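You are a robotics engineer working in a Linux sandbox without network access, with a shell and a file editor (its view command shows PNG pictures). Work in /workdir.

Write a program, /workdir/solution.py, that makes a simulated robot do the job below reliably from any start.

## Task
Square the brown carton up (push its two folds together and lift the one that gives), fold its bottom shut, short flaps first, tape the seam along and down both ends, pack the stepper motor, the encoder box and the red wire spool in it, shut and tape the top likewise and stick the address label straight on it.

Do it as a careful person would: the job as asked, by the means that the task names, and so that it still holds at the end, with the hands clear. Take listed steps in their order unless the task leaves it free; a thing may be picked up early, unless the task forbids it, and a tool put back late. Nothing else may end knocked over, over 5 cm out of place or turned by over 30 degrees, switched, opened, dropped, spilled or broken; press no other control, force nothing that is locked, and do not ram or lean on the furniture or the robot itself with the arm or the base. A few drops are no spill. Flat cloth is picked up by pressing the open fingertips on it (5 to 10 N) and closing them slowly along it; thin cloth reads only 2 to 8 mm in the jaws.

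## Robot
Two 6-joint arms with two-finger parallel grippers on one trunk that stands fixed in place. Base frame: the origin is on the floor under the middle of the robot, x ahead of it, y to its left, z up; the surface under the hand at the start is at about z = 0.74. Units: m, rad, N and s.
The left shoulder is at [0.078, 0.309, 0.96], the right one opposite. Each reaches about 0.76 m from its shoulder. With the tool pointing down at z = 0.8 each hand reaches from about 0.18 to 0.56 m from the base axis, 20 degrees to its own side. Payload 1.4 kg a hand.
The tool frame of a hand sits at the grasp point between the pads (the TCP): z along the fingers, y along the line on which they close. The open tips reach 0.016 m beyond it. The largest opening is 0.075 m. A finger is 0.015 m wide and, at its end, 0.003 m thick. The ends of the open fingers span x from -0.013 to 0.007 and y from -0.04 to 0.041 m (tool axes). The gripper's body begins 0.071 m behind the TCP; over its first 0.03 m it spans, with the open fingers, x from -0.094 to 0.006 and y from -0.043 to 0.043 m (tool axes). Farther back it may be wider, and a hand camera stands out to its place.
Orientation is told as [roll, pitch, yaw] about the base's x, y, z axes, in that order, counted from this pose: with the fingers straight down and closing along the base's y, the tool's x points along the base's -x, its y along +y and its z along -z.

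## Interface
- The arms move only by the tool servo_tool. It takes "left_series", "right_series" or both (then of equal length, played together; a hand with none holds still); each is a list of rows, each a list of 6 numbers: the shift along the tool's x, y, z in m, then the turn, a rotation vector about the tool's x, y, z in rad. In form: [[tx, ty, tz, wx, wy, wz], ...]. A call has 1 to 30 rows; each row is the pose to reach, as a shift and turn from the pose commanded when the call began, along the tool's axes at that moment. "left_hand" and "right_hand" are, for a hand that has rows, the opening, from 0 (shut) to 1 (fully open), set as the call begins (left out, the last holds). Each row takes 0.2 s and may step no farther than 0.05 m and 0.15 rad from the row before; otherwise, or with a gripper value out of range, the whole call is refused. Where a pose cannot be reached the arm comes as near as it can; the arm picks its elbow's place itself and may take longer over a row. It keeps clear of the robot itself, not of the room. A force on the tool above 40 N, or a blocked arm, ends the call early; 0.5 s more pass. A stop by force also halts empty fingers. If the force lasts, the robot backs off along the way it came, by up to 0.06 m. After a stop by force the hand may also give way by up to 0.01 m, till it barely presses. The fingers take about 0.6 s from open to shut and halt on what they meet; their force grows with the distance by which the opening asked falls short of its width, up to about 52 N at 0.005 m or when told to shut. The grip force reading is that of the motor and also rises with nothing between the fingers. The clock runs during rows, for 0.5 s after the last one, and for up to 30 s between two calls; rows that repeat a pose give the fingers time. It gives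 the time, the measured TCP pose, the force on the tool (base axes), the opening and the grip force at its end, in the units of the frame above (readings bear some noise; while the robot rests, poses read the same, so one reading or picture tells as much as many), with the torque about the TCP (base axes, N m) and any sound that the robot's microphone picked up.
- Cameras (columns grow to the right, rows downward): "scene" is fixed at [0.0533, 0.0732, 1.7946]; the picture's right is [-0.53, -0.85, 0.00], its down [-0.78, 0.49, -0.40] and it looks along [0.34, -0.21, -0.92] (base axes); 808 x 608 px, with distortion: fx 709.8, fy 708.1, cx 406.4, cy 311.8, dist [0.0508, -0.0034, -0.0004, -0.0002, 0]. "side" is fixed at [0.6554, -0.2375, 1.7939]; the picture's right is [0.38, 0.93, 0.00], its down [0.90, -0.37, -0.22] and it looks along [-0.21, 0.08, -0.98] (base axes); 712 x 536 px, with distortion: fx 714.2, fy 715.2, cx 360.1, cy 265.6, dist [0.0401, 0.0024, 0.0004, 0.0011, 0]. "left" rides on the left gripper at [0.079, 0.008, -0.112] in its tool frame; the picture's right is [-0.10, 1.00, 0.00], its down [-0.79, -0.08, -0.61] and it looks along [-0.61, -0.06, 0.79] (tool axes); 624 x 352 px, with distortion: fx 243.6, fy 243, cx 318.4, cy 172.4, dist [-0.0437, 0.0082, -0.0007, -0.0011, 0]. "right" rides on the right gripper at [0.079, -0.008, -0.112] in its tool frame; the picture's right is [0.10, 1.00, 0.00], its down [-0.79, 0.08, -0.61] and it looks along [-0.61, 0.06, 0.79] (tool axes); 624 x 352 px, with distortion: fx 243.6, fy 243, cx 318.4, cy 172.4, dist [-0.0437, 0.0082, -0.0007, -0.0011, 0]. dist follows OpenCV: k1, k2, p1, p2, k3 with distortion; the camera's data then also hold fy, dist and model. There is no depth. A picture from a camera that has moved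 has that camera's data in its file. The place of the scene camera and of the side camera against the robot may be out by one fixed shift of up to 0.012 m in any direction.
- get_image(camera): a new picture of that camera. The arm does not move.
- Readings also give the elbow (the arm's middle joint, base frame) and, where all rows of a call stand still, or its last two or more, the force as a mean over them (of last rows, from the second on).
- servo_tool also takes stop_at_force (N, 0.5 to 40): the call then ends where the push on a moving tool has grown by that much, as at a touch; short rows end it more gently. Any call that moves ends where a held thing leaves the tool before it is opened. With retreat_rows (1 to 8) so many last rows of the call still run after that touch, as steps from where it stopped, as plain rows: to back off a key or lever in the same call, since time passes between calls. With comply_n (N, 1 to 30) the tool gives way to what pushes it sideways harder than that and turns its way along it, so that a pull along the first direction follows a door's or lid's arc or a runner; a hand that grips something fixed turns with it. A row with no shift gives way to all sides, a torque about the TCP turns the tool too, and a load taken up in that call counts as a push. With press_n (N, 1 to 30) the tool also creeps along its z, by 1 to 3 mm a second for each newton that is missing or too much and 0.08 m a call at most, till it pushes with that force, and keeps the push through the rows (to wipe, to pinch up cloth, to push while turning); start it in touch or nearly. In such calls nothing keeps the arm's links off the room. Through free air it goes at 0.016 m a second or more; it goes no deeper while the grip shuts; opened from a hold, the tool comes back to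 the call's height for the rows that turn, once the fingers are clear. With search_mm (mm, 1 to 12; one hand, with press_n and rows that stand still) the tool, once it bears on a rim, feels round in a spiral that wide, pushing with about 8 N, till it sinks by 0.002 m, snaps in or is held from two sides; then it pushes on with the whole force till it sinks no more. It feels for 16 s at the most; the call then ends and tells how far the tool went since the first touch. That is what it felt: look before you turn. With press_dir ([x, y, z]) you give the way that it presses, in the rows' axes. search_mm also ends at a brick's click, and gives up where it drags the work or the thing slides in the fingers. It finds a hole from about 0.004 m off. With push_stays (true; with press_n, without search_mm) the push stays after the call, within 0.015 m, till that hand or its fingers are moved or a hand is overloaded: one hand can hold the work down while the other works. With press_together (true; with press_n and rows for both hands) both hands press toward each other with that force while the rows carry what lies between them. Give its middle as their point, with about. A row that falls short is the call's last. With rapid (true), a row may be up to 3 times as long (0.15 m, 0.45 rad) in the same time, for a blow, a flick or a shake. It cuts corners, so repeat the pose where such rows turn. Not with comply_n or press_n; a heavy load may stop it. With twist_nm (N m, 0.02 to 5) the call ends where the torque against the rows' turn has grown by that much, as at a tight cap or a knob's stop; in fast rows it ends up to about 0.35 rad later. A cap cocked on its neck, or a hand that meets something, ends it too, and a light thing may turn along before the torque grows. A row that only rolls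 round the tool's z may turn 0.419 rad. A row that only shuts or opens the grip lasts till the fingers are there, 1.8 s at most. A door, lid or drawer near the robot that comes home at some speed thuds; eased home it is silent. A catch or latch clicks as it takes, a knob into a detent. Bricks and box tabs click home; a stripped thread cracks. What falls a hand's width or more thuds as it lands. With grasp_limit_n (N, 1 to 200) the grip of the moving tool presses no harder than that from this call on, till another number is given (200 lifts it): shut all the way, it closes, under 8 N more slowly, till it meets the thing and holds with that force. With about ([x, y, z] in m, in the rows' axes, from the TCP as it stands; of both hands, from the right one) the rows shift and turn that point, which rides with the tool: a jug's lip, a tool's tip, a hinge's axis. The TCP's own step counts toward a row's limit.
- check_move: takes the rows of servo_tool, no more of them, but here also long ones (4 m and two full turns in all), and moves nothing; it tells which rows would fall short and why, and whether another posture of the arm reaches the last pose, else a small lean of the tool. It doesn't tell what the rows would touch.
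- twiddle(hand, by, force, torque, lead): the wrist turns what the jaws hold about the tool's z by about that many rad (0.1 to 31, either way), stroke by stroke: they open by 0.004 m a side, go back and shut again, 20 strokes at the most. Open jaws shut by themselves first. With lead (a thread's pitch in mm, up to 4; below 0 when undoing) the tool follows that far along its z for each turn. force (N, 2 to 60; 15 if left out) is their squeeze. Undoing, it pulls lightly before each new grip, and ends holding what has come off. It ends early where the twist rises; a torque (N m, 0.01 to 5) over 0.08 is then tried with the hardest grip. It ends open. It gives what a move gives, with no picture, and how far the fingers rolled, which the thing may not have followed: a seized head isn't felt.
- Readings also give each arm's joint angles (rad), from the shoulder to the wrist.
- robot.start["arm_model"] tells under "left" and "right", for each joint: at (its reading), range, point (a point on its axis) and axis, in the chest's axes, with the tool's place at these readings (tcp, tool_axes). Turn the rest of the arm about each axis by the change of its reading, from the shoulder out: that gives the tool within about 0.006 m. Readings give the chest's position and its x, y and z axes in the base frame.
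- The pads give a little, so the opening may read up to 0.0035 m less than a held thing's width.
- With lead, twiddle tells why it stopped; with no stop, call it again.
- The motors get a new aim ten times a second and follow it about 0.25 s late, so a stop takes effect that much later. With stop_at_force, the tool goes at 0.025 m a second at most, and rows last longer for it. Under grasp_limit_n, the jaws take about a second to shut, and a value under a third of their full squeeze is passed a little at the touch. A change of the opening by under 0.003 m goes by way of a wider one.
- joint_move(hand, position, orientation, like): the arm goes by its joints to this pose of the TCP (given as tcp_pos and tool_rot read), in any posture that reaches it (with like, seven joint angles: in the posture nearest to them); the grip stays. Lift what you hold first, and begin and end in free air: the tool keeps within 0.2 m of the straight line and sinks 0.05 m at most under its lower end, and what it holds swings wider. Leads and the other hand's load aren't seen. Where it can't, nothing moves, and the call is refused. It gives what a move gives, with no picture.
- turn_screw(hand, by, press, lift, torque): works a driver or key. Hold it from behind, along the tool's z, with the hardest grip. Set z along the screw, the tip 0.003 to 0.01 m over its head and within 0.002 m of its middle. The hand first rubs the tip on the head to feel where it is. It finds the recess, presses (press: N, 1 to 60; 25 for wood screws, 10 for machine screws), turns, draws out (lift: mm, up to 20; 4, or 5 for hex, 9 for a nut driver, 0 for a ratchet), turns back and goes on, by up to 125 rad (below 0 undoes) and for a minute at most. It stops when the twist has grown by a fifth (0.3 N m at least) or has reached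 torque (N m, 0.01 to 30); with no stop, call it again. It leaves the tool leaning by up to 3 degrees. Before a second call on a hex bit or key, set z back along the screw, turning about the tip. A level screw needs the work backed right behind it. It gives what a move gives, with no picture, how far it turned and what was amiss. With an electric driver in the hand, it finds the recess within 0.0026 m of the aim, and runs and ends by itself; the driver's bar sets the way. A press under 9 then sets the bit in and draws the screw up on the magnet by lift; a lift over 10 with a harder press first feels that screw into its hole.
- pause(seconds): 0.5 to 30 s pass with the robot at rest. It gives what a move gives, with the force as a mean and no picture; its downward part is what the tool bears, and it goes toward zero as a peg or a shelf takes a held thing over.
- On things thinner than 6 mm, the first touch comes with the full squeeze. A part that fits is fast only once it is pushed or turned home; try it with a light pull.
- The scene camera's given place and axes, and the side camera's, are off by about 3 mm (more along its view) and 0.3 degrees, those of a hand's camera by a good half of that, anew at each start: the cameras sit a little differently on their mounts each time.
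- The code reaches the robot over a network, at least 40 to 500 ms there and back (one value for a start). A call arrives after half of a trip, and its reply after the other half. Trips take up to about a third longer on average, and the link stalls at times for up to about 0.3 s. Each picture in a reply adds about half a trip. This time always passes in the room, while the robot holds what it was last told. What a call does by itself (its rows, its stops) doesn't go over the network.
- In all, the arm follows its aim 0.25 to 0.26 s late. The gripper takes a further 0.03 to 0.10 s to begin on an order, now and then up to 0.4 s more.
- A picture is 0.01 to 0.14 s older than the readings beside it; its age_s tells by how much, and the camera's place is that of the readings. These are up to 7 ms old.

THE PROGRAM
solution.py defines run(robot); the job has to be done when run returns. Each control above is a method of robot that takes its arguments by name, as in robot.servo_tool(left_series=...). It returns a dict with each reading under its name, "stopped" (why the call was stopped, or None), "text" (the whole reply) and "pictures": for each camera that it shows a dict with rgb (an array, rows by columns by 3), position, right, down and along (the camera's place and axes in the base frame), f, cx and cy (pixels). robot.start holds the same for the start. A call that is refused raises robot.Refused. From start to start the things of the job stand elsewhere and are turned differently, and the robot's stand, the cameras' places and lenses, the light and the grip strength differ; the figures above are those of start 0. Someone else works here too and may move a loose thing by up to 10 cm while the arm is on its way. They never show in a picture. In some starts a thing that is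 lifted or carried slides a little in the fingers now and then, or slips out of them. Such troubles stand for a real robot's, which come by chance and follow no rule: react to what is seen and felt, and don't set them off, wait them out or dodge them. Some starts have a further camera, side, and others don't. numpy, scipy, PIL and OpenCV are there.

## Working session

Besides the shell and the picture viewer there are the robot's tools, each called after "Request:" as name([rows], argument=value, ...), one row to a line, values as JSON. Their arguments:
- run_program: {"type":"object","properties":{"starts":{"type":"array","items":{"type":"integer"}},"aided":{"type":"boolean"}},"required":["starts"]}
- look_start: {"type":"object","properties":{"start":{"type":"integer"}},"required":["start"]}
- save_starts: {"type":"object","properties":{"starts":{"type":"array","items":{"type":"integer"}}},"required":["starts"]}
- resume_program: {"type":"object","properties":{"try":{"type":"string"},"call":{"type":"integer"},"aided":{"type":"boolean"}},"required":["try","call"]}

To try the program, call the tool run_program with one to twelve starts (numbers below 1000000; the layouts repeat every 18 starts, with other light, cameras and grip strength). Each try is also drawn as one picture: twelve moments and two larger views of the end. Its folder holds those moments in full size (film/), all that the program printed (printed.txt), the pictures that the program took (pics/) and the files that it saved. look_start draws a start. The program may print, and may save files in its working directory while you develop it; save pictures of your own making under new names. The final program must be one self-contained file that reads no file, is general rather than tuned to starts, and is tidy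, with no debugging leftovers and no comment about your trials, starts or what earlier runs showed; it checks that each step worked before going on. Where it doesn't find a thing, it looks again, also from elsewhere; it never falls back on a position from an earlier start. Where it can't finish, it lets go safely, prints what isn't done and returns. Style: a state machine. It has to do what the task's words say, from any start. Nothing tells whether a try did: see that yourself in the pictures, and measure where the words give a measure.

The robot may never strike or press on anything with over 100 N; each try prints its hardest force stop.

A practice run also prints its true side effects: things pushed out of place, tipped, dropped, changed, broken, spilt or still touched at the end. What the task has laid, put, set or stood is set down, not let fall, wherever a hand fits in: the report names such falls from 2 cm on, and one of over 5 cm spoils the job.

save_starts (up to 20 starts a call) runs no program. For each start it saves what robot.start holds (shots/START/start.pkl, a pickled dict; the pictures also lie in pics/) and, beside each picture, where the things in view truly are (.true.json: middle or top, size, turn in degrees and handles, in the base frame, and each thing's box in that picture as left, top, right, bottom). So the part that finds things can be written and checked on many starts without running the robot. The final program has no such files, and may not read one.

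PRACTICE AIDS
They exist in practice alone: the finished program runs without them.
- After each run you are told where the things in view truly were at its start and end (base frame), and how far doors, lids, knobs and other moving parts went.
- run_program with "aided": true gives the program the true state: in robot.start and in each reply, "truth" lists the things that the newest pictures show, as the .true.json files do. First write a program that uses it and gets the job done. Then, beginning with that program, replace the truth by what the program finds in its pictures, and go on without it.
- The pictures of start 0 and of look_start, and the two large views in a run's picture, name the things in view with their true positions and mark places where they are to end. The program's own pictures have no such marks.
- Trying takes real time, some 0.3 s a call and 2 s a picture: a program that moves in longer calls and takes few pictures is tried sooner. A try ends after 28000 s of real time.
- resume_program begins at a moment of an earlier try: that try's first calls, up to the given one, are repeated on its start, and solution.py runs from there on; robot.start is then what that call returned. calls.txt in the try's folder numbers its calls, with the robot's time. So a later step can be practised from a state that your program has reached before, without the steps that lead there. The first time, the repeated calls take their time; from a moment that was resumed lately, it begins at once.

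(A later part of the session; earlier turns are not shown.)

View /workdir/v/a.png

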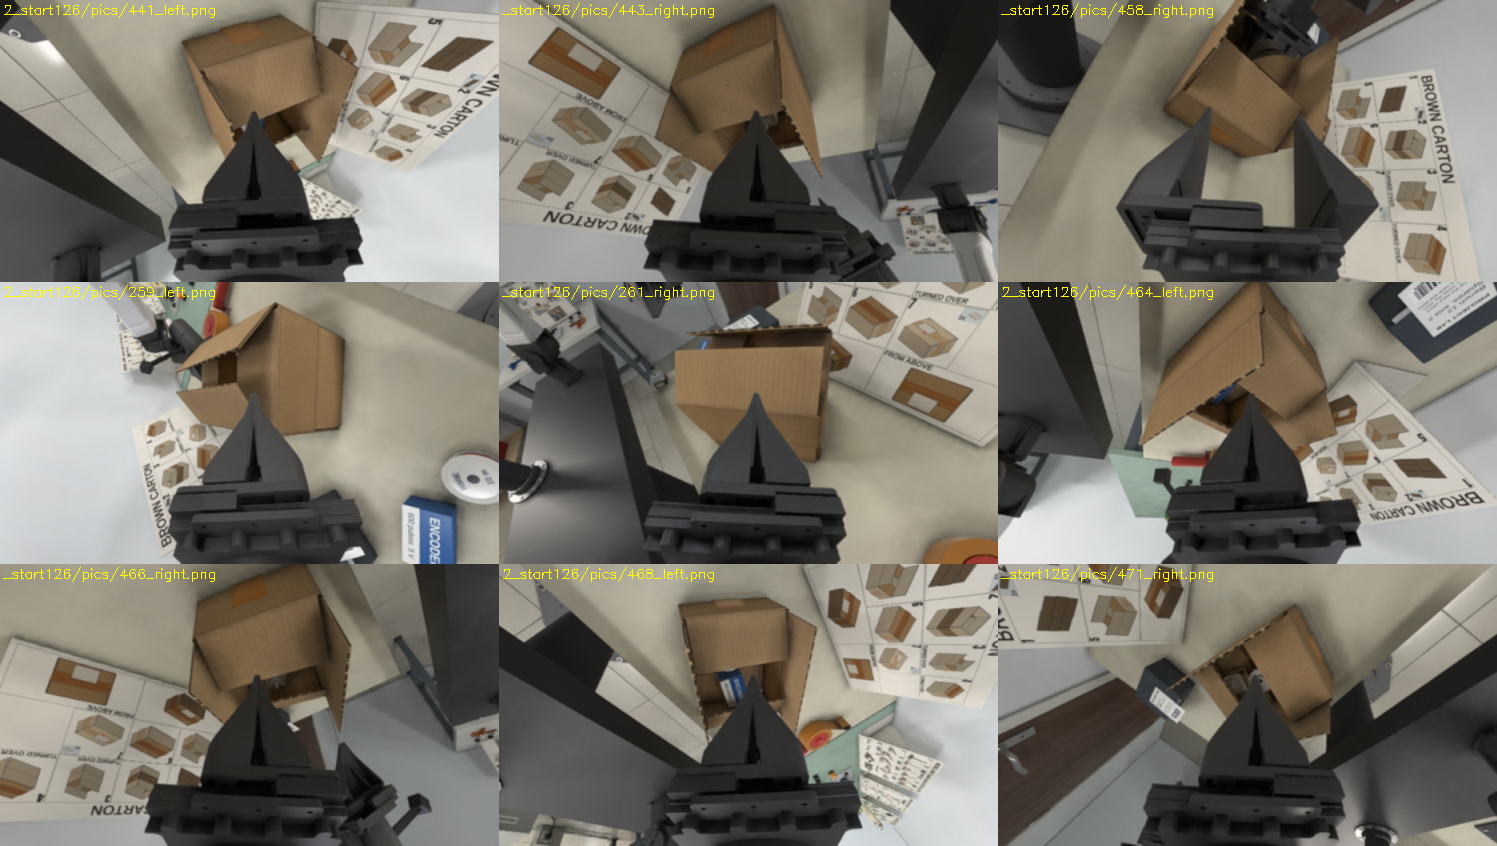

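```bash
cd /workdir; grep -h " flat |l" runs/05[012]_start*/log.txt | grep -v "far flat" | awk '{print $4}' | awk -F, '{print $3}' | sort -n | uniq -c | tr '\n' ';'; echo; grep -h " left on |l" runs/05[012]_start*/log.txt | awk '{print $5}' | awk -F, '{print $3}' | sort -n | uniq -c | tr '\n' ';'; echo; for s in 127 128 129 134 138 142; do echo "--- $s"; grep "RECOVER\|STOPPED\|NOTE\|FAULT\|: the\|: a \|: no \|askew\|room \|Not done\|Error\|TROUBLE\|drawing\|paper" runs/052_start$s/log.txt | grep -v "^==" | cut -c1-130; done
```

```text
      1 788;      1 789;      1 807;      1 834;      5 835;      7 836;      9 837;      4 838;      2 839;      1 840;      1 852;      2 853;      1 856;      3 911;      3 912;      3 913;     13 914;     10 915;      6 916;      1 917;      1 918;      1 919;
      1 837;      1 842;      1 845;      1 855;      2 856;      5 857;      6 858;      5 859;      7 860;      4 861;      1 925;      3 929;      2 930;      1 931;      1 932;      8 933;      7 934;     10 935;      6 936;      3 937;      2 938;
--- 127
fold_far: the near flap is not held flat
#145 RECOVER |l 330,-92,851 lag 0,1,-3 F -1,1,0 |r 320,-272,1077 lag 0,0,1 F 0,-2,-2 |=
#234 NOTE heard: snap
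pack: the stepper motor is no longer where it was seen
#287 RECOVER |r 347,218,835 lag 1,1,-3 F -10,-12,0 |C463,-157,787 y-90 t90 bb:90 fb:90 lb:89 lt:-39 rb:89 
#310 NOTE heard: thud
FAULT dropped
#311 RECOVER |r 509,-142,969 lag 0,-1,3 F -1,0,-1 |C463,-157,787 y-90 t90 fb:90 lb:89 lt:-39 rb:89 rt:-41 rw:89 
pack: the stepper motor was not gripped
#331 RECOVER |r 491,-85,837 lag 1,0,3 F 10,3,-1 |C423,-166,787 y-86 t90 bb:90 fb:90 lb:89 lt:-38 rb:89 
pack: the stepper motor is no longer where it was seen
#360 RECOVER |r 542,-98,842 lag 0,1,-10 F -1,0,0 |C468,-155,787 y-90 t90 bb:90 fb:90 lb:89 lt:-38 rb:89 rt:-41 rw:89 
FAULT slot
#510 NOTE heard: snap
FAULT pin
#569 paper 1487 0.000 |l 369,-112,954 lag 0,-2,-3 F -3,2,0 |r 309,-270,944 lag 0,0,4 F 0,0,-1 |C461,-117,787 y-61 t90 bb:90 bt:90 
--- 128
fold_far: the near flap is not held flat
#153 RECOVER |l 401,-128,912 lag -21,33,-66 F -1,0,13 |r 383,-298,1064 lag -1,1,1 F -2,-2,-2 |=
#242 NOTE heard: snap
FAULT dropped
#325 RECOVER |l 426,6,971 lag -1,-1,1 F -1,1,0 |=
pack: the encoder box is no longer where it was seen
#339 RECOVER |l 414,85,838 lag 1,-1,2 F 1,-1,3 |C511,-154,787 y-87 t90 bb:90 fb:90 lb:89 lt:-36 rt:-40 
#425 STOPPED in row 25 (right hand): the arm was blocked (hand on s
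fold_far: a move ended early: stopped in row 25 (right hand): the arm was blocked (hand on something outside); the commanded pose 
#425 RECOVER |l 376,-104,788 lag 0,-1,0 F 0,0,1 |r 491,-173,918 lag -1,0,0 F -3,-2,1 |C476,-126,787 y-104 t90 bb:90 fb:90 lb:89 lt
#460 STOPPED in row 29 (right hand): the arm was blocked (hand on s
fold_far: a move ended early: stopped in row 29 (right hand): the arm was blocked (hand on something outside); the commanded pose 
#460 RECOVER |l 374,-120,809 lag 0,0,-1 F 1,0,1 |r 476,-187,917 lag 0,0,-1 F -1,0,1 |C478,-140,787 y-113 t90 bb:90 fb:90 lb:89 lt:
#495 STOPPED in row 24 (right hand): the arm was blocked (hand on s
fold_far: a move ended early: stopped in row 24 (right hand): the arm was blocked (hand on something outside); the commanded pose 
#495 RECOVER |l 397,-137,844 lag 0,0,1 F 0,-1,0 |r 492,-228,915 lag 0,-1,0 F -2,-1,2 |C482,-180,787 y-110 t90 bb:90 fb:90 lb:89 lt
#585 NOTE heard: snap
#646 paper 1230 0.000 |l 408,-110,954 lag -2,-3,-2 F -12,7,-3 |r 351,-272,946 lag -2,1,2 F 3,-1,0 |=
--- 129
#180 NOTE heard: snap
#239 NOTE heard: thud
FAULT dropped
#240 RECOVER |r 521,-117,965 lag -1,-1,5 F 0,1,0 |C485,-150,787 y-86 t90 fb:90 lb:89 lt:-37 rb:89 rt:-41 rw:89 
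#251 room 0.005 327,-154 327,-194 327,-234 |l 451,-103,904 lag 2,-1,-3 F 7,-5,0 |r 350,-268,950 lag 0,1,-2 F -2,-1,-2 |=
#274 askew 0.060 0.000 1 |r 526,-131,759 lag -5,1,-5 F -2,-1,1 |=
#277 askew 0.059 0.000 2 |r 526,-131,757 lag -4,1,-3 F 2,0,1 |=
#280 askew 0.060 0.000 4 |r 522,-129,756 lag -3,-1,-3 F -1,0,0 |=
#462 NOTE heard: snap
#523 paper 983 0.000 |l 414,-113,953 lag 0,-1,-1 F -10,8,-3 |r 358,-269,947 lag -2,-2,1 F 3,1,0 |C502,-113,787 y-55 t90 bb:90 bt:9
--- 134
fold_far: the near flap is not held flat
#159 RECOVER |l 425,-129,912 lag -19,34,-65 F 2,-1,13 |r 374,-280,1061 lag 0,2,4 F 0,1,-5 |=
#248 NOTE heard: snap
FAULT yaw
#366 NOTE heard: thud
FAULT dropped
#367 RECOVER |r 432,15,958 lag 0,2,4 F 0,1,1 |C533,-158,787 y-90 t90 bb:90 fb:90 lb:89 lt:-38 rb:89 rt:-42 
pack: the red wire spool is no longer where it was seen
#381 RECOVER |r 414,111,838 lag -7,-5,-5 F -2,-2,2 |C533,-158,787 y-90 t90 bb:90 fb:90 lb:89 lt:-38 rb:89 
#505 NOTE heard: snap
#565 paper 1147 0.000 |l 442,-116,952 lag -2,0,0 F -5,4,-2 |r 385,-272,946 lag -2,0,1 F 1,0,0 |C521,-107,787 y-51 t90 bb:90 bt:89 
tidy: the tape gun was not gripped
#578 RECOVER |r 542,-529,814 lag 1,-1,2 F -14,8,-2 |C521,-107,787 y-51 t90 bb:90 bt:89 fb:90 ft:90 lt:89 rb:89 rt:89 rw:89 
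--- 138
#207 NOTE heard: snap
#415 NOTE heard: snap
#489 paper 899 2.291 |l 395,-176,983 lag 0,0,-2 F -10,9,-3 |r 351,-355,943 lag -3,2,1 F 2,-1,0 |=
--- 142
make_room: the stepper motor is no longer where it was seen
#45 RECOVER |l 459,29,840 lag 2,1,-4 F -11,7,-2 |=
fold_far: the near flap is not held flat
#183 RECOVER |l 404,-132,912 lag -22,37,-67 F 1,2,11 |r 328,-273,1000 lag 1,-1,0 F 1,-3,0 |=
#272 NOTE heard: snap
#473 NOTE heard: snap
#546 paper 1505 0.000 |l 385,-176,943 lag 1,-1,-1 F -8,7,0 |r 321,-353,940 lag -1,1,3 F 0,0,-1 |=
```

```bash
cd /workdir; cat src/dev.py | cut -c1-220; sed -n '/^== #1[0-9][0-9] .* fold_long/,/^== #.* turn/p' runs/052_start128/log.txt | cut -c1-200 | head -50
```

```text
import os, sys, time, pickle, glob, traceback
np.set_printoptions(precision=3, suppress=True, linewidth=220)
FROM = None
try: START = int(os.getcwd().split('start')[-1])
except ValueError: START = -1
say = print
if START >= 0:
    LOG = open('log.txt', 'w', buffering=1)
    def print(*a, **k): say(*a, file=LOG, **k)
class Rec:
    def __init__(self, robot):
        self.r = robot; self.start = robot.start; self.Refused = robot.Refused; self.n = 0; self.truth = {}; self.pics = []; self.saves = []; self.log = {}; self.bot = None
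        self.take(robot.start)
    def take(self, r):
        self.fresh = {x['name'].replace('brown carton ', ''): x for x in r.get('truth') or []}
        self.truth.update(self.fresh)
    def __getattr__(self, k):
        f = getattr(self.r, k)
        def g(**kw):
            r = f(**kw); self.n += 1; self.take(r)
            self.log[self.n] = dict(now={a: v for a, v in (self.bot.now if k == 'get_image' else r).items() if a not in ('pictures', 'truth')}, truth=dict(self.truth), fresh=list(self.fresh), flaws={s: o.copy() for s, o 
            if k == 'get_image': self.pics.append((self.n, kw['camera'], getattr(self.bot, 'tag', '')))
            if r.get('stopped'): print('#%d STOPPED %s' % (self.n, r['stopped'][8:62]))
            for line in r.get('text', '').split('\n'):
                if 'out of reach' in line or 'would meet' in line or ('heard' in line and 'rip' not in line): print('#%d NOTE %s' % (self.n, line[:160]))
            return r
        return g
    def save(self):
        pickle.dump(dict(log=self.log, start=self.start0, pictures=self.pictures, pics=self.pics, saves=self.saves), open('state.pkl', 'wb'))
LAST = ['']
def cs(b):
    s = cs0(b); same = s == LAST[0]; LAST[0] = s
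    return '=' if same else s
def cs0(b):
    T = b.robot.fresh; s = ''
    c = T.get('brown carton')
    if c: s += 'C%s y%d t%d ' % (ints(1e3 * V(*c['centre'])), c['yaw'], c['tilt'])
    for n in sorted(T):
        if 'now' in T[n] and (n == 'right wall' or 'wall' not in n) and (abs(T[n]['now']) > 2 or 'wall' in n): s += ''.join(w[0] for w in n.split())[:2] + ':%d ' % T[n]['now']
    return s
def ints(v): return ','.join('%d' % round(x) for x in v)
def show(b, tag='', sides=SIDES, truth=True):
    s = '#%d %s' % (b.robot.n, tag)
    for side in sides:
        if abs(b.pose(side)[1, 3]) < .48 or b.pose(side)[2, 3] < .96: s += ' |%s %s lag %s F %s' % (side[0], ints(1e3 * tip_of(b.pose(side))), ints(b.lag(side) * 1e3), ints(b.now[side + '_force']))
    print(s + (' |' + cs(b) if truth else ''))
def describe(T):
    z = T[:3, 2]; y = heading(z); t = math.acos(-z[2]); r = rotvec(tilted(y, t).T @ T[:3, :3])[2]
    return '(%d %d %d)' % (deg(y), deg(t), deg(r))
def true_flat(T):
    bw, lw = T['back wall'], T['left wall']; u = unit((np.array(bw['pivot']) - lw['pivot']) * [1, 1, 0]); C = np.array(bw['pivot']) - .19 * u
    return V(C[0], C[1], heading(-u))
def true_box(T):
    """carton frame: x right wall -> left wall, y front -> back, z bottom -> top"""
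    f = np.array(T['brown carton']['centre']); B = np.array(T['right wall']['pivot']); z = -unit(T['right wall']['axis'])
    k = np.array(T['back wall']['centre'])
    x = unit(np.array(T['left wall']['pivot']) - T['back wall']['pivot']); x = unit(x - z * (z @ x))
    return frame((f + k) / 2, np.column_stack([x, np.cross(z, x), z]))
def layout(n):
    import json
    T = {}
    for f in glob.glob('/workdir/shots/*/pics/*.true.json'):
        if int(f.split('/')[3]) % 18 == n % 18: T.update({t['name']: t for t in json.load(open(f))['things']})
    return T
X0 = [.22, .17, .22, .22, .32, .32, .27, .27, .37, .22, .27, .17, .27, .32, .22, .32, .27, .22]
GY = [-.561, -.511, -.561, -.511, -.511, -.561, -.561, -.611, -.511, -.511, -.511, -.561, -.661, -.611, -.611, -.611, -.561, -.661]
def true_pose(t): return on_table(*t['centre'][:2], rad(t['yaw']))
def plain(v): return ('NT', type(v).__name__, *v) if hasattr(v, '_fields') else [plain(x) for x in v] if isinstance(v, list) else v
def unplain(v): return globals()[v[1]](*v[2:]) if isinstance(v, tuple) and v[:1] == ('NT',) else [unplain(x) for x in v] if isinstance(v, list) else v
def harness(robot, cls, main):
    rec = Rec(robot); t0 = time.time(); now = robot.start
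    if FROM:
        old = pickle.load(open(glob.glob('/workdir/runs/%03d_start%d/state.pkl' % (FROM[0], START))[0], 'rb'))
        rec.start = dict(old['start'], pictures=old['pictures']); rec.n = FROM[1]; rec.saves = [s for s in old['saves'] if s[0] <= FROM[1]]
        rec.truth = dict(old['log'][FROM[1]]['truth']); rec.take(now)
    rec.start0 = {k: v for k, v in rec.start.items() if k != 'pictures'}; rec.pictures = rec.start['pictures']
    job = cls(rec); rec.bot = b = job.bot
    def mark(tag):
        rec.saves.append((rec.n, tag, pickle.dumps(({k: plain(v) for k, v in job.__dict__.items() if k not in ('bot', 'eyes', 'mark', 'views')}, (b.flaws, {k: tuple(v) for k, v in b.holding.items()}), b.sent, b.now if 'p
        print('== #%d t=%.0f %s' % (rec.n, b.now['t'], tag)); rec.save()
    job.mark = mark
    if FROM:
        s = [s for s in rec.saves if s[0] == FROM[1]][0]; d, (b.flaws, b.holding), b.sent, b.now, job.eyes.errors, job.eyes.doubt, job.eyes.cast = pickle.loads(s[2]); job.__dict__.update({k: unplain(v) for k, v in d.item
    try: main(job)
    except Exception: print(''.join(l for l in traceback.format_exc().splitlines(True)[-9:] if '^^' not in l and '~~' not in l)); say('FAILED')
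    finally: mark('end'); print('real %.0f s, sim %.0f' % (time.time() - t0, b.now['t']))
def true_places(b):
    T = dict(layout(START)); T.update(b.robot.truth); x0, gy = X0[START % 18], GY[START % 18]; pl = lambda n, d=0: V(*T[n]['centre'][:2], rad(T[n]['yaw'] + d))
    o = {GUN: pl('red tape gun') if 'red tape gun' in T else V(x0 + .224, gy, rad(10)), LABEL: pl('address label', -90), **{n: pl(n) for n in ITEMS}}
    try:
        o[FLAT] = true_flat(T); B = true_box(T); x = B[:3, 0] * np.sign(B[1, 0]); o[CARTON] = V(B[0, 3], B[1, 3], heading(x))
    except Exception: pass
    return o
PER = {FLAT: 180, ENCODER: 180, MOTOR: 90, SPOOL: 1, CARTON: 180}
def perr(n, p, t): return '%d,%d,%d' % (*((p[:2] - t[:2]) * 1e3).round(), round(deg(wrap(p[2] - t[2], rad(PER.get(n, 360))))))
class Dev(Job):
    P = {}; TROUBLES = 7; troubles = 0
    def recover(self): self.troubles += 1; self.note('RECOVER'); Job.recover(self)
    def note(self, *a): show(self.bot, ' '.join('%.3f' % x if isinstance(x, float) else ints(1e3 * x) if isinstance(x, np.ndarray) else str(x) for x in a))
    def trace(self, name, fit):
        t = true_places(self.bot).get(name)
        print('#%d fit %s share %.2f err %s %s%s' % (self.bot.robot.n, name, fit.share, perr(name, fit.numbers, t) if t is not None else '-', np.degrees(fit.numbers[3:]).round().astype(int) if len(fit.numbers) > 3 else '
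    def roller_note(self, S, place, point):
        b = self.bot; g = b.robot.fresh.get('red tape gun'); G = b.pose('right') @ inv(b.holding['right'].grasp)
        print('#%d roll aim %s lean %d at %s F %s%s %s|%s' % (b.robot.n, ints(1e3 * V(*point[:2])), point[2], ints(1e3 * place), ints(S[:3, :3].T @ b.now['right_force']),
              ' err %s' % ints(1e3 * S[:3, :3].T @ (g['centre'] - apply(G, [0, 0, .029]))) if g else '', ' '.join(w for w in ('rip', 'snap') if any(w in l for l in b.now['text'].split('\n') if l.startswith('heard'))), cs
    def label_note(self):
        t = self.bot.robot.fresh.get('address label'); self.note('label', {k: v for k, v in t.items() if k not in ('box', 'name', 'size')} if t else '')
    def drive(self, state, until=None, most=60):
        state = state or self.state
        for _ in range(most):
            self.state = state; self.mark(state)
            if state == until or state is None: return
            self.bot.tag = state; state = self.step(state)
            if self.troubles > self.TROUBLES: print('TOO MUCH TROUBLE'); return
            if self.state == 'survey' and self.places:
                T = true_places(self.bot); print(' '.join('%s:%s' % (n[:3], perr(n, p, T[n])) for n, p in self.places.items() if n in T))
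== #137 t=320 fold_long
#137 pins (-80 62 0)0.79 (83 61 14)0.40 (83 61 89)0.41 0.925 |l 358,-29,1019 lag 0,0,-1 F -2,3,-2 |r 346,-312,1044 lag -2,0,-2 F 4,-2,4 |=
#140 pinned |l 466,-62,902 lag -36,27,-75 F 2,-2,11 |r 375,-237,913 lag -24,-9,-31 F 0,-1,11 |C353,-156,866 y-88 t90 lb:117 rb:115 rw:87 
#144 claw |l 469,-64,901 lag -38,29,-74 F -1,0,10 |r 419,-232,919 lag 9,-20,-45 F -6,3,10 |C361,-159,866 y-87 t90 bt:5 fb:67 lb:118 rb:105 rw:87 
#146 left on |l 404,-130,930 lag -8,15,-32 F -5,3,3 |r 421,-232,919 lag 7,-20,-45 F -5,3,11 |C365,-159,866 y-88 t90 fb:68 ft:-3 lb:88 rb:106 rw:88 
#148 out |l 396,-122,916 lag -1,7,-19 F -3,3,2 |r 445,-316,976 lag 0,-1,1 F -2,2,0 |C391,-164,866 y-95 t90 fb:37 lb:83 rb:88 rw:92 
#149 flat |l 401,-128,912 lag -21,33,-66 F 0,0,11 |r 445,-316,976 lag 0,-1,1 F 1,-1,1 |C397,-166,866 y-95 t90 fb:37 ft:-5 lb:83 rb:88 rw:92 
== #149 t=351 fold_far
#151 fit carton share 0.69 err -8,2,0 [-1 90 -9 90 90]C397,-166,866 y-95 t90 bt:3 fb:37 ft:-5 lb:83 rb:88 rw:92 
#151 fit carton share 0.68 err -8,2,0 [-1 90 -9 90 90]=
#153 fit carton share 0.80 err -9,0,0 [ 1 90 -7 90 89]=
fold_far: the near flap is not held flat
#153 RECOVER |l 401,-128,912 lag -21,33,-66 F -1,0,13 |r 383,-298,1064 lag -1,1,1 F -2,-2,-2 |=
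== #156 t=374 fold_long
#160 fit carton share 0.82 err -2,0,1 [ 2 83 -2 87 40]C396,-165,866 y-95 t90 fb:37 lb:83 rb:88 rw:92 
#160 carry (-101 77 -70) 0.71 (73 68 27) 0.91 |l 375,3,1025 lag -1,-2,-1 F -1,1,-1 |r 396,-281,1027 lag 0,0,0 F -2,0,-2 |=
#164 squeezed |l 484,-56,867 lag -6,-12,1 F -12,4,2 |r 465,-281,866 lag -2,14,6 F -7,3,0 |C397,-165,867 y-95 t90 fb:36 lb:82 rb:88 rw:92 
#165 carried -1,-2,0 |l 435,-40,867 lag -8,-11,1 F 6,2,-1 |r 422,-266,865 lag -3,11,7 F 6,-8,-2 |C351,-152,866 y-94 t90 fb:36 lb:82 rb:88 rw:92 
#166 released |l 431,-10,859 lag 1,1,7 F -1,-1,-1 |r 422,-303,867 lag 0,-1,-2 F -2,3,0 |C350,-153,866 y-94 t90 fb:36 lb:82 rb:88 rw:92 
== #166 t=404 fold_long
#170 fit carton share 0.85 err 0,2,0 [ 2 83  0 87 42]=
#170 pins (-85 61 0)0.71 (78 62 15)0.45 (78 62 89)0.60 0.879 |l 389,-11,1013 lag -1,-1,2 F -2,0,-1 |r 345,-309,1045 lag -1,0,-2 F 0,-4,4 |=
#173 pinned |l 468,-64,901 lag -32,27,-72 F -2,0,11 |r 361,-229,911 lag -24,-9,-29 F 0,0,10 |C348,-153,866 y-94 t90 fb:36 lb:118 rb:115 rw:92 
#177 claw |l 470,-65,900 lag -34,27,-71 F 0,-1,10 |r 411,-230,919 lag 4,-18,-43 F -4,3,12 |C350,-152,866 y-94 t90 fb:71 lb:117 rb:106 rw:92 
#179 left on |l 406,-127,933 lag -12,15,-33 F -1,0,5 |r 413,-231,919 lag 2,-18,-43 F -5,2,12 |C353,-153,866 y-94 t90 fb:71 ft:-2 lb:87 rb:106 rw:92 
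#181 out |l 405,-128,933 lag -11,15,-33 F -1,0,5 |r 427,-315,977 lag 0,-1,1 F 4,-4,2 |C353,-153,866 y-94 t90 bt:3 fb:72 ft:-2 lb:87 rb:89 rw:92 
#182 flat |l 406,-126,914 lag -25,34,-65 F 2,-2,12 |r 427,-314,976 lag 0,-2,1 F 1,-2,0 |C350,-152,866 y-94 t90 fb:90 lb:90 rb:90 rw:92 
== #182 t=445 fold_far
#184 fit carton share 0.80 err -1,0,-1 [ 3 90 -3 90 90]=
#184 far (15 50 20) (15 50 20) |l 406,-127,914 lag -26,34,-65 F 2,0,12 |r 348,-283,1007 lag -1,0,1 F 2,-2,-1 |=
#186 far flat |l 404,-127,913 lag -24,34,-65 F 1,-1,12 |r 446,-199,915 lag -45,-11,-51 F 0,-1,9 |C349,-152,866 y-94 t90 bb:90 fb:90 lb:90 rb:90 rw:92 
#188 free |l 393,-113,985 lag 0,1,6 F 0,-1,-1 |r 459,-199,983 lag 1,0,3 F -1,0,-4 |C349,-152,866 y-94 t90 bb:51 fb:53 lb:88 rb:88 rw:92 
== #188 t=466 turn
```

```bash
cd /workdir; cat tools/base.py; cat tools/pk.py | head -30; cat src/carton.py
```

```text
import os,sys,glob,pickle,json,time
for f in ('kin','bot','plan','see','find','carton','job'): exec(open('/workdir/src/%s.py'%f).read())
np.set_printoptions(precision=3,suppress=True,linewidth=220)
class Fake:
    Refused=KeyError
    def __init__(s,start): s.start=start
def shot(s): return pickle.load(open(f'/workdir/shots/{s}/start.pkl','rb'))
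def describe(T):
    z = T[:3, 2]; y = heading(z); t = math.acos(-z[2]); r = rotvec(tilted(y, t).T @ T[:3, :3])[2]
    return '(%d %d %d)' % (deg(y), deg(t), deg(r))
def draw(view,parts,col=(0,255,0),im=None,gain=None):
    if im is None:
        im=view.rgb[:,:,::-1].astype(np.float32); im=np.clip(im*(gain or 130/im.mean()),0,255); im[view.hidden>0]=im[view.hidden>0]*.7+[60,0,0]; im=im.astype(np.uint8).copy()
    if len(parts):
        for p in view.outline(parts,3): cv2.circle(im,(int(round(p[3])),int(round(p[4]))),0,col,-1)
    return im
def sheet(ims,cols,scale=1,name='/workdir/v/a.png'):
    h=max(i.shape[0] for i in ims); w=max(i.shape[1] for i in ims)
    ims=[cv2.copyMakeBorder(i,0,h-i.shape[0],0,w-i.shape[1],0) for i in ims]; ims+=[ims[0]*0]*(-len(ims)%cols)
    cv2.imwrite(name,cv2.resize(np.vstack([np.hstack(ims[i:i+cols]) for i in range(0,len(ims),cols)]),None,fx=scale,fy=scale,interpolation=cv2.INTER_AREA if scale<1 else cv2.INTER_CUBIC))
def label(im,t): return cv2.putText(im,str(t),(3,16),0,.6,(0,255,255),2)
exec(open('/workdir/src/dev.py').read())
class Replay:
    """Rebuilds the views of a try: r=Replay(30,9); r.views(tag)"""
    Refused=KeyError
    def __init__(s,n,start=None):
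        s.dir=glob.glob('/workdir/runs/%03d_start%s'%(n,'*' if start is None else start))[0]; s.d=pickle.load(open(s.dir+'/state.pkl','rb'))
        s.no=int(s.dir.split('start')[-1]); s.files=sorted(f for f in glob.glob(s.dir+'/pics/*.png') if '/000_' not in f)
        s.start=dict(s.d['start']); s.start['pictures']=s.d.get('pictures') or {f.split('_')[-1][:-4]:s.load(f) for f in glob.glob(s.dir+'/pics/000_*.png')}
        s.bot=Bot(s); s.eyes=Eyes(s.bot); s.truth=s.d['log'][max(s.d['log'])]['truth']
    def load(s,f):
        c=json.load(open(f[:-4]+'.json')); c['rgb']=cv2.imread(f)[:,:,::-1].copy(); return c
    def get_image(s,camera): return dict(pictures={camera:s.load(s.file)})
    def view(s,k):
        n,cam,tag=s.d['pics'][k]; s.file=s.files[k]; assert cam in s.file.split('/')[-1]
        s.bot.now=s.d['log'][n]['now']; v=s.eyes.shoot(cam); v.n=n; v.tag=tag; v.truth=s.d['log'][n]['truth']; return v
    def views(s,*tags): return [s.view(k) for k,p in enumerate(s.d['pics']) if not tags or p[2] in tags]
def restore(r,n):
    """a Dev job in the state of the last mark before call n of replay r"""
    j=Dev(r); s=[s for s in r.d['saves'] if s[0]<=n][-1]
    d,(j.bot.flaws,hold),j.bot.sent,j.bot.now,j.eyes.errors,j.eyes.doubt,j.eyes.cast=pickle.loads(s[2])
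    j.__dict__.update({k:unplain(v) for k,v in d.items()}); j.bot.holding={k:Held(*v) for k,v in hold.items()}; r.bot,r.eyes=j.bot,j.eyes; r.n=n; r.fresh={}
    return j
def slope_of(view,p):
    ray=V(*p[:2],TABLE+.02)-view.pose[:3,3]; return deg(math.acos(-ray[2]/norm(ray)))
exec(open('/workdir/tools/base.py').read())
import sys,glob,pickle
for run in sys.argv[1:]:
  for d in sorted(glob.glob('/workdir/runs/%s_start*'%run)):
    st=pickle.load(open(d+'/state.pkl','rb')); done=set(); out=''
    for n,tag,blob in st['saves']:
        packed=pickle.loads(blob)[0].get('packed',{})
        for name,P in packed.items():
            if name not in done:
                done.add(name); T=st['log'][n]['truth']
                B=true_box(T); x=B[:3,0]*np.sign(B[1,0]); C=on_table(B[0,3],B[1,3],heading(x)); p=apply(inv(C),V(*T[name]['centre']))
                out+=' %s plan %4d,%3d err %3d,%3d,%3d |'%(name[:3],P[0,3]*1e3,P[1,3]*1e3,(p[0]-P[0,3])*1e3,(p[1]-P[1,3])*1e3,0 if name==SPOOL else deg(wrap(rad(T[name]['yaw'])-heading(x)-heading(P[:3,0]),math.pi/2)))
    print(d[-12:],out)


STANDING, LYING, UPENDED = 0, -math.pi / 2, -math.pi
# The walls and their flaps, by number.
END, FAR_SIDE = {'left': 0, 'right': 2}, 1


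class Carton(namedtuple('Carton', 'stance sealed numbers')):
    """The opened carton. Its x runs along its length and its z to the end that is worked on; the other end may be sealed.

    The stance is its turn about x; the numbers are x, y, yaw, shear and the folds of the four flaps at that end."""

    def changed(self, **values):
        numbers = self.numbers.copy()
        for name, value in values.items():
            numbers[{'place': slice(0, 3), 'shear': 3, 'folds': slice(4, 8)}[name]] = value
        return self._replace(numbers=numbers)

    def slack(self):
        """Whether nothing keeps it square yet."""
        return not self.sealed and self.numbers[4] < 0.5

    def leaning(self, shear):
        """The lying carton at another shear, with its lower wall where it is."""
        shift = SHORT * (math.sin(shear) - math.sin(self.numbers[3])) * level(self.numbers[2])
        return self.changed(place=self.numbers[:3] + shift, shear=shear)

    def turned(self, stance):
        """The half sealed carton in another stance, filling the same room."""
        shift = FLAP / 2 * (math.sin(stance) - math.sin(self.stance)) * level(self.numbers[2] + math.pi / 2)
        return self._replace(stance=stance).changed(place=self.numbers[:3] + shift)

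    def walls(self):
        """The middle of each wall's inner face, with x pointing out."""
        shear = self.numbers[3]
        across = SHORT * level(math.pi / 2 + shear)
        return [frame(LONG * EX, Rz(shear)), frame(-across, Rz(-math.pi / 2)), frame(-LONG * EX, Rz(math.pi + shear)), frame(across, Rz(math.pi / 2))]

    def panels(self):
        """Walls and flaps in the carton's own frame."""
        panels = []
        for k, wall in enumerate(self.walls()):
            width = LONG if k % 2 else SHORT
            panels.append((wall @ frame([BOARD / 2, 0, 0]), V(BOARD / 2, width, WALL / 2)))
            for end, fold in ((1, self.numbers[4 + k]), (-1, self.sealed * math.pi / 2)):
                hinge = wall @ frame([0, 0, end * WALL / 2], Ry(-end * fold))
                panels.append((hinge @ frame([BOARD / 2, 0, end * FLAP / 2]), V(BOARD / 2, width - .002, FLAP / 2)))
        return panels

    def grounded(self, T):
        """The pose, raised or lowered until the carton rests on the table."""
        low = min((T @ P)[2, 3] - np.abs((T @ P)[2, :3]) @ half for P, half in self.panels())
        return shifted(T, 0, 0, TABLE - low)

    def pose(self):
        return self.grounded(on_table(*self.numbers[:3]) @ frame(R=Rx(self.stance)))

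    def rim(self):
        return self.pose() @ frame([0, 0, WALL / 2])

    def lid(self):
        return self.rim() @ frame([0, 0, BOARD])

    def floor(self):
        return self.pose() @ frame([0, 0, BOARD - WALL / 2])

    def hinge(self, k, fold):
        """A flap's frame at its hinge: z runs up the flap and x out of its outer face."""
        return self.pose() @ self.walls()[k] @ frame([0, 0, WALL / 2], Ry(-fold))

    def boxes(self):
        T = self.pose()
        return [box(T @ P, *half) for P, half in self.panels()]

    def model(self, spread):
        return Model(lambda numbers: solids(self._replace(numbers=numbers).boxes()), like_card, self.numbers, spread)
```

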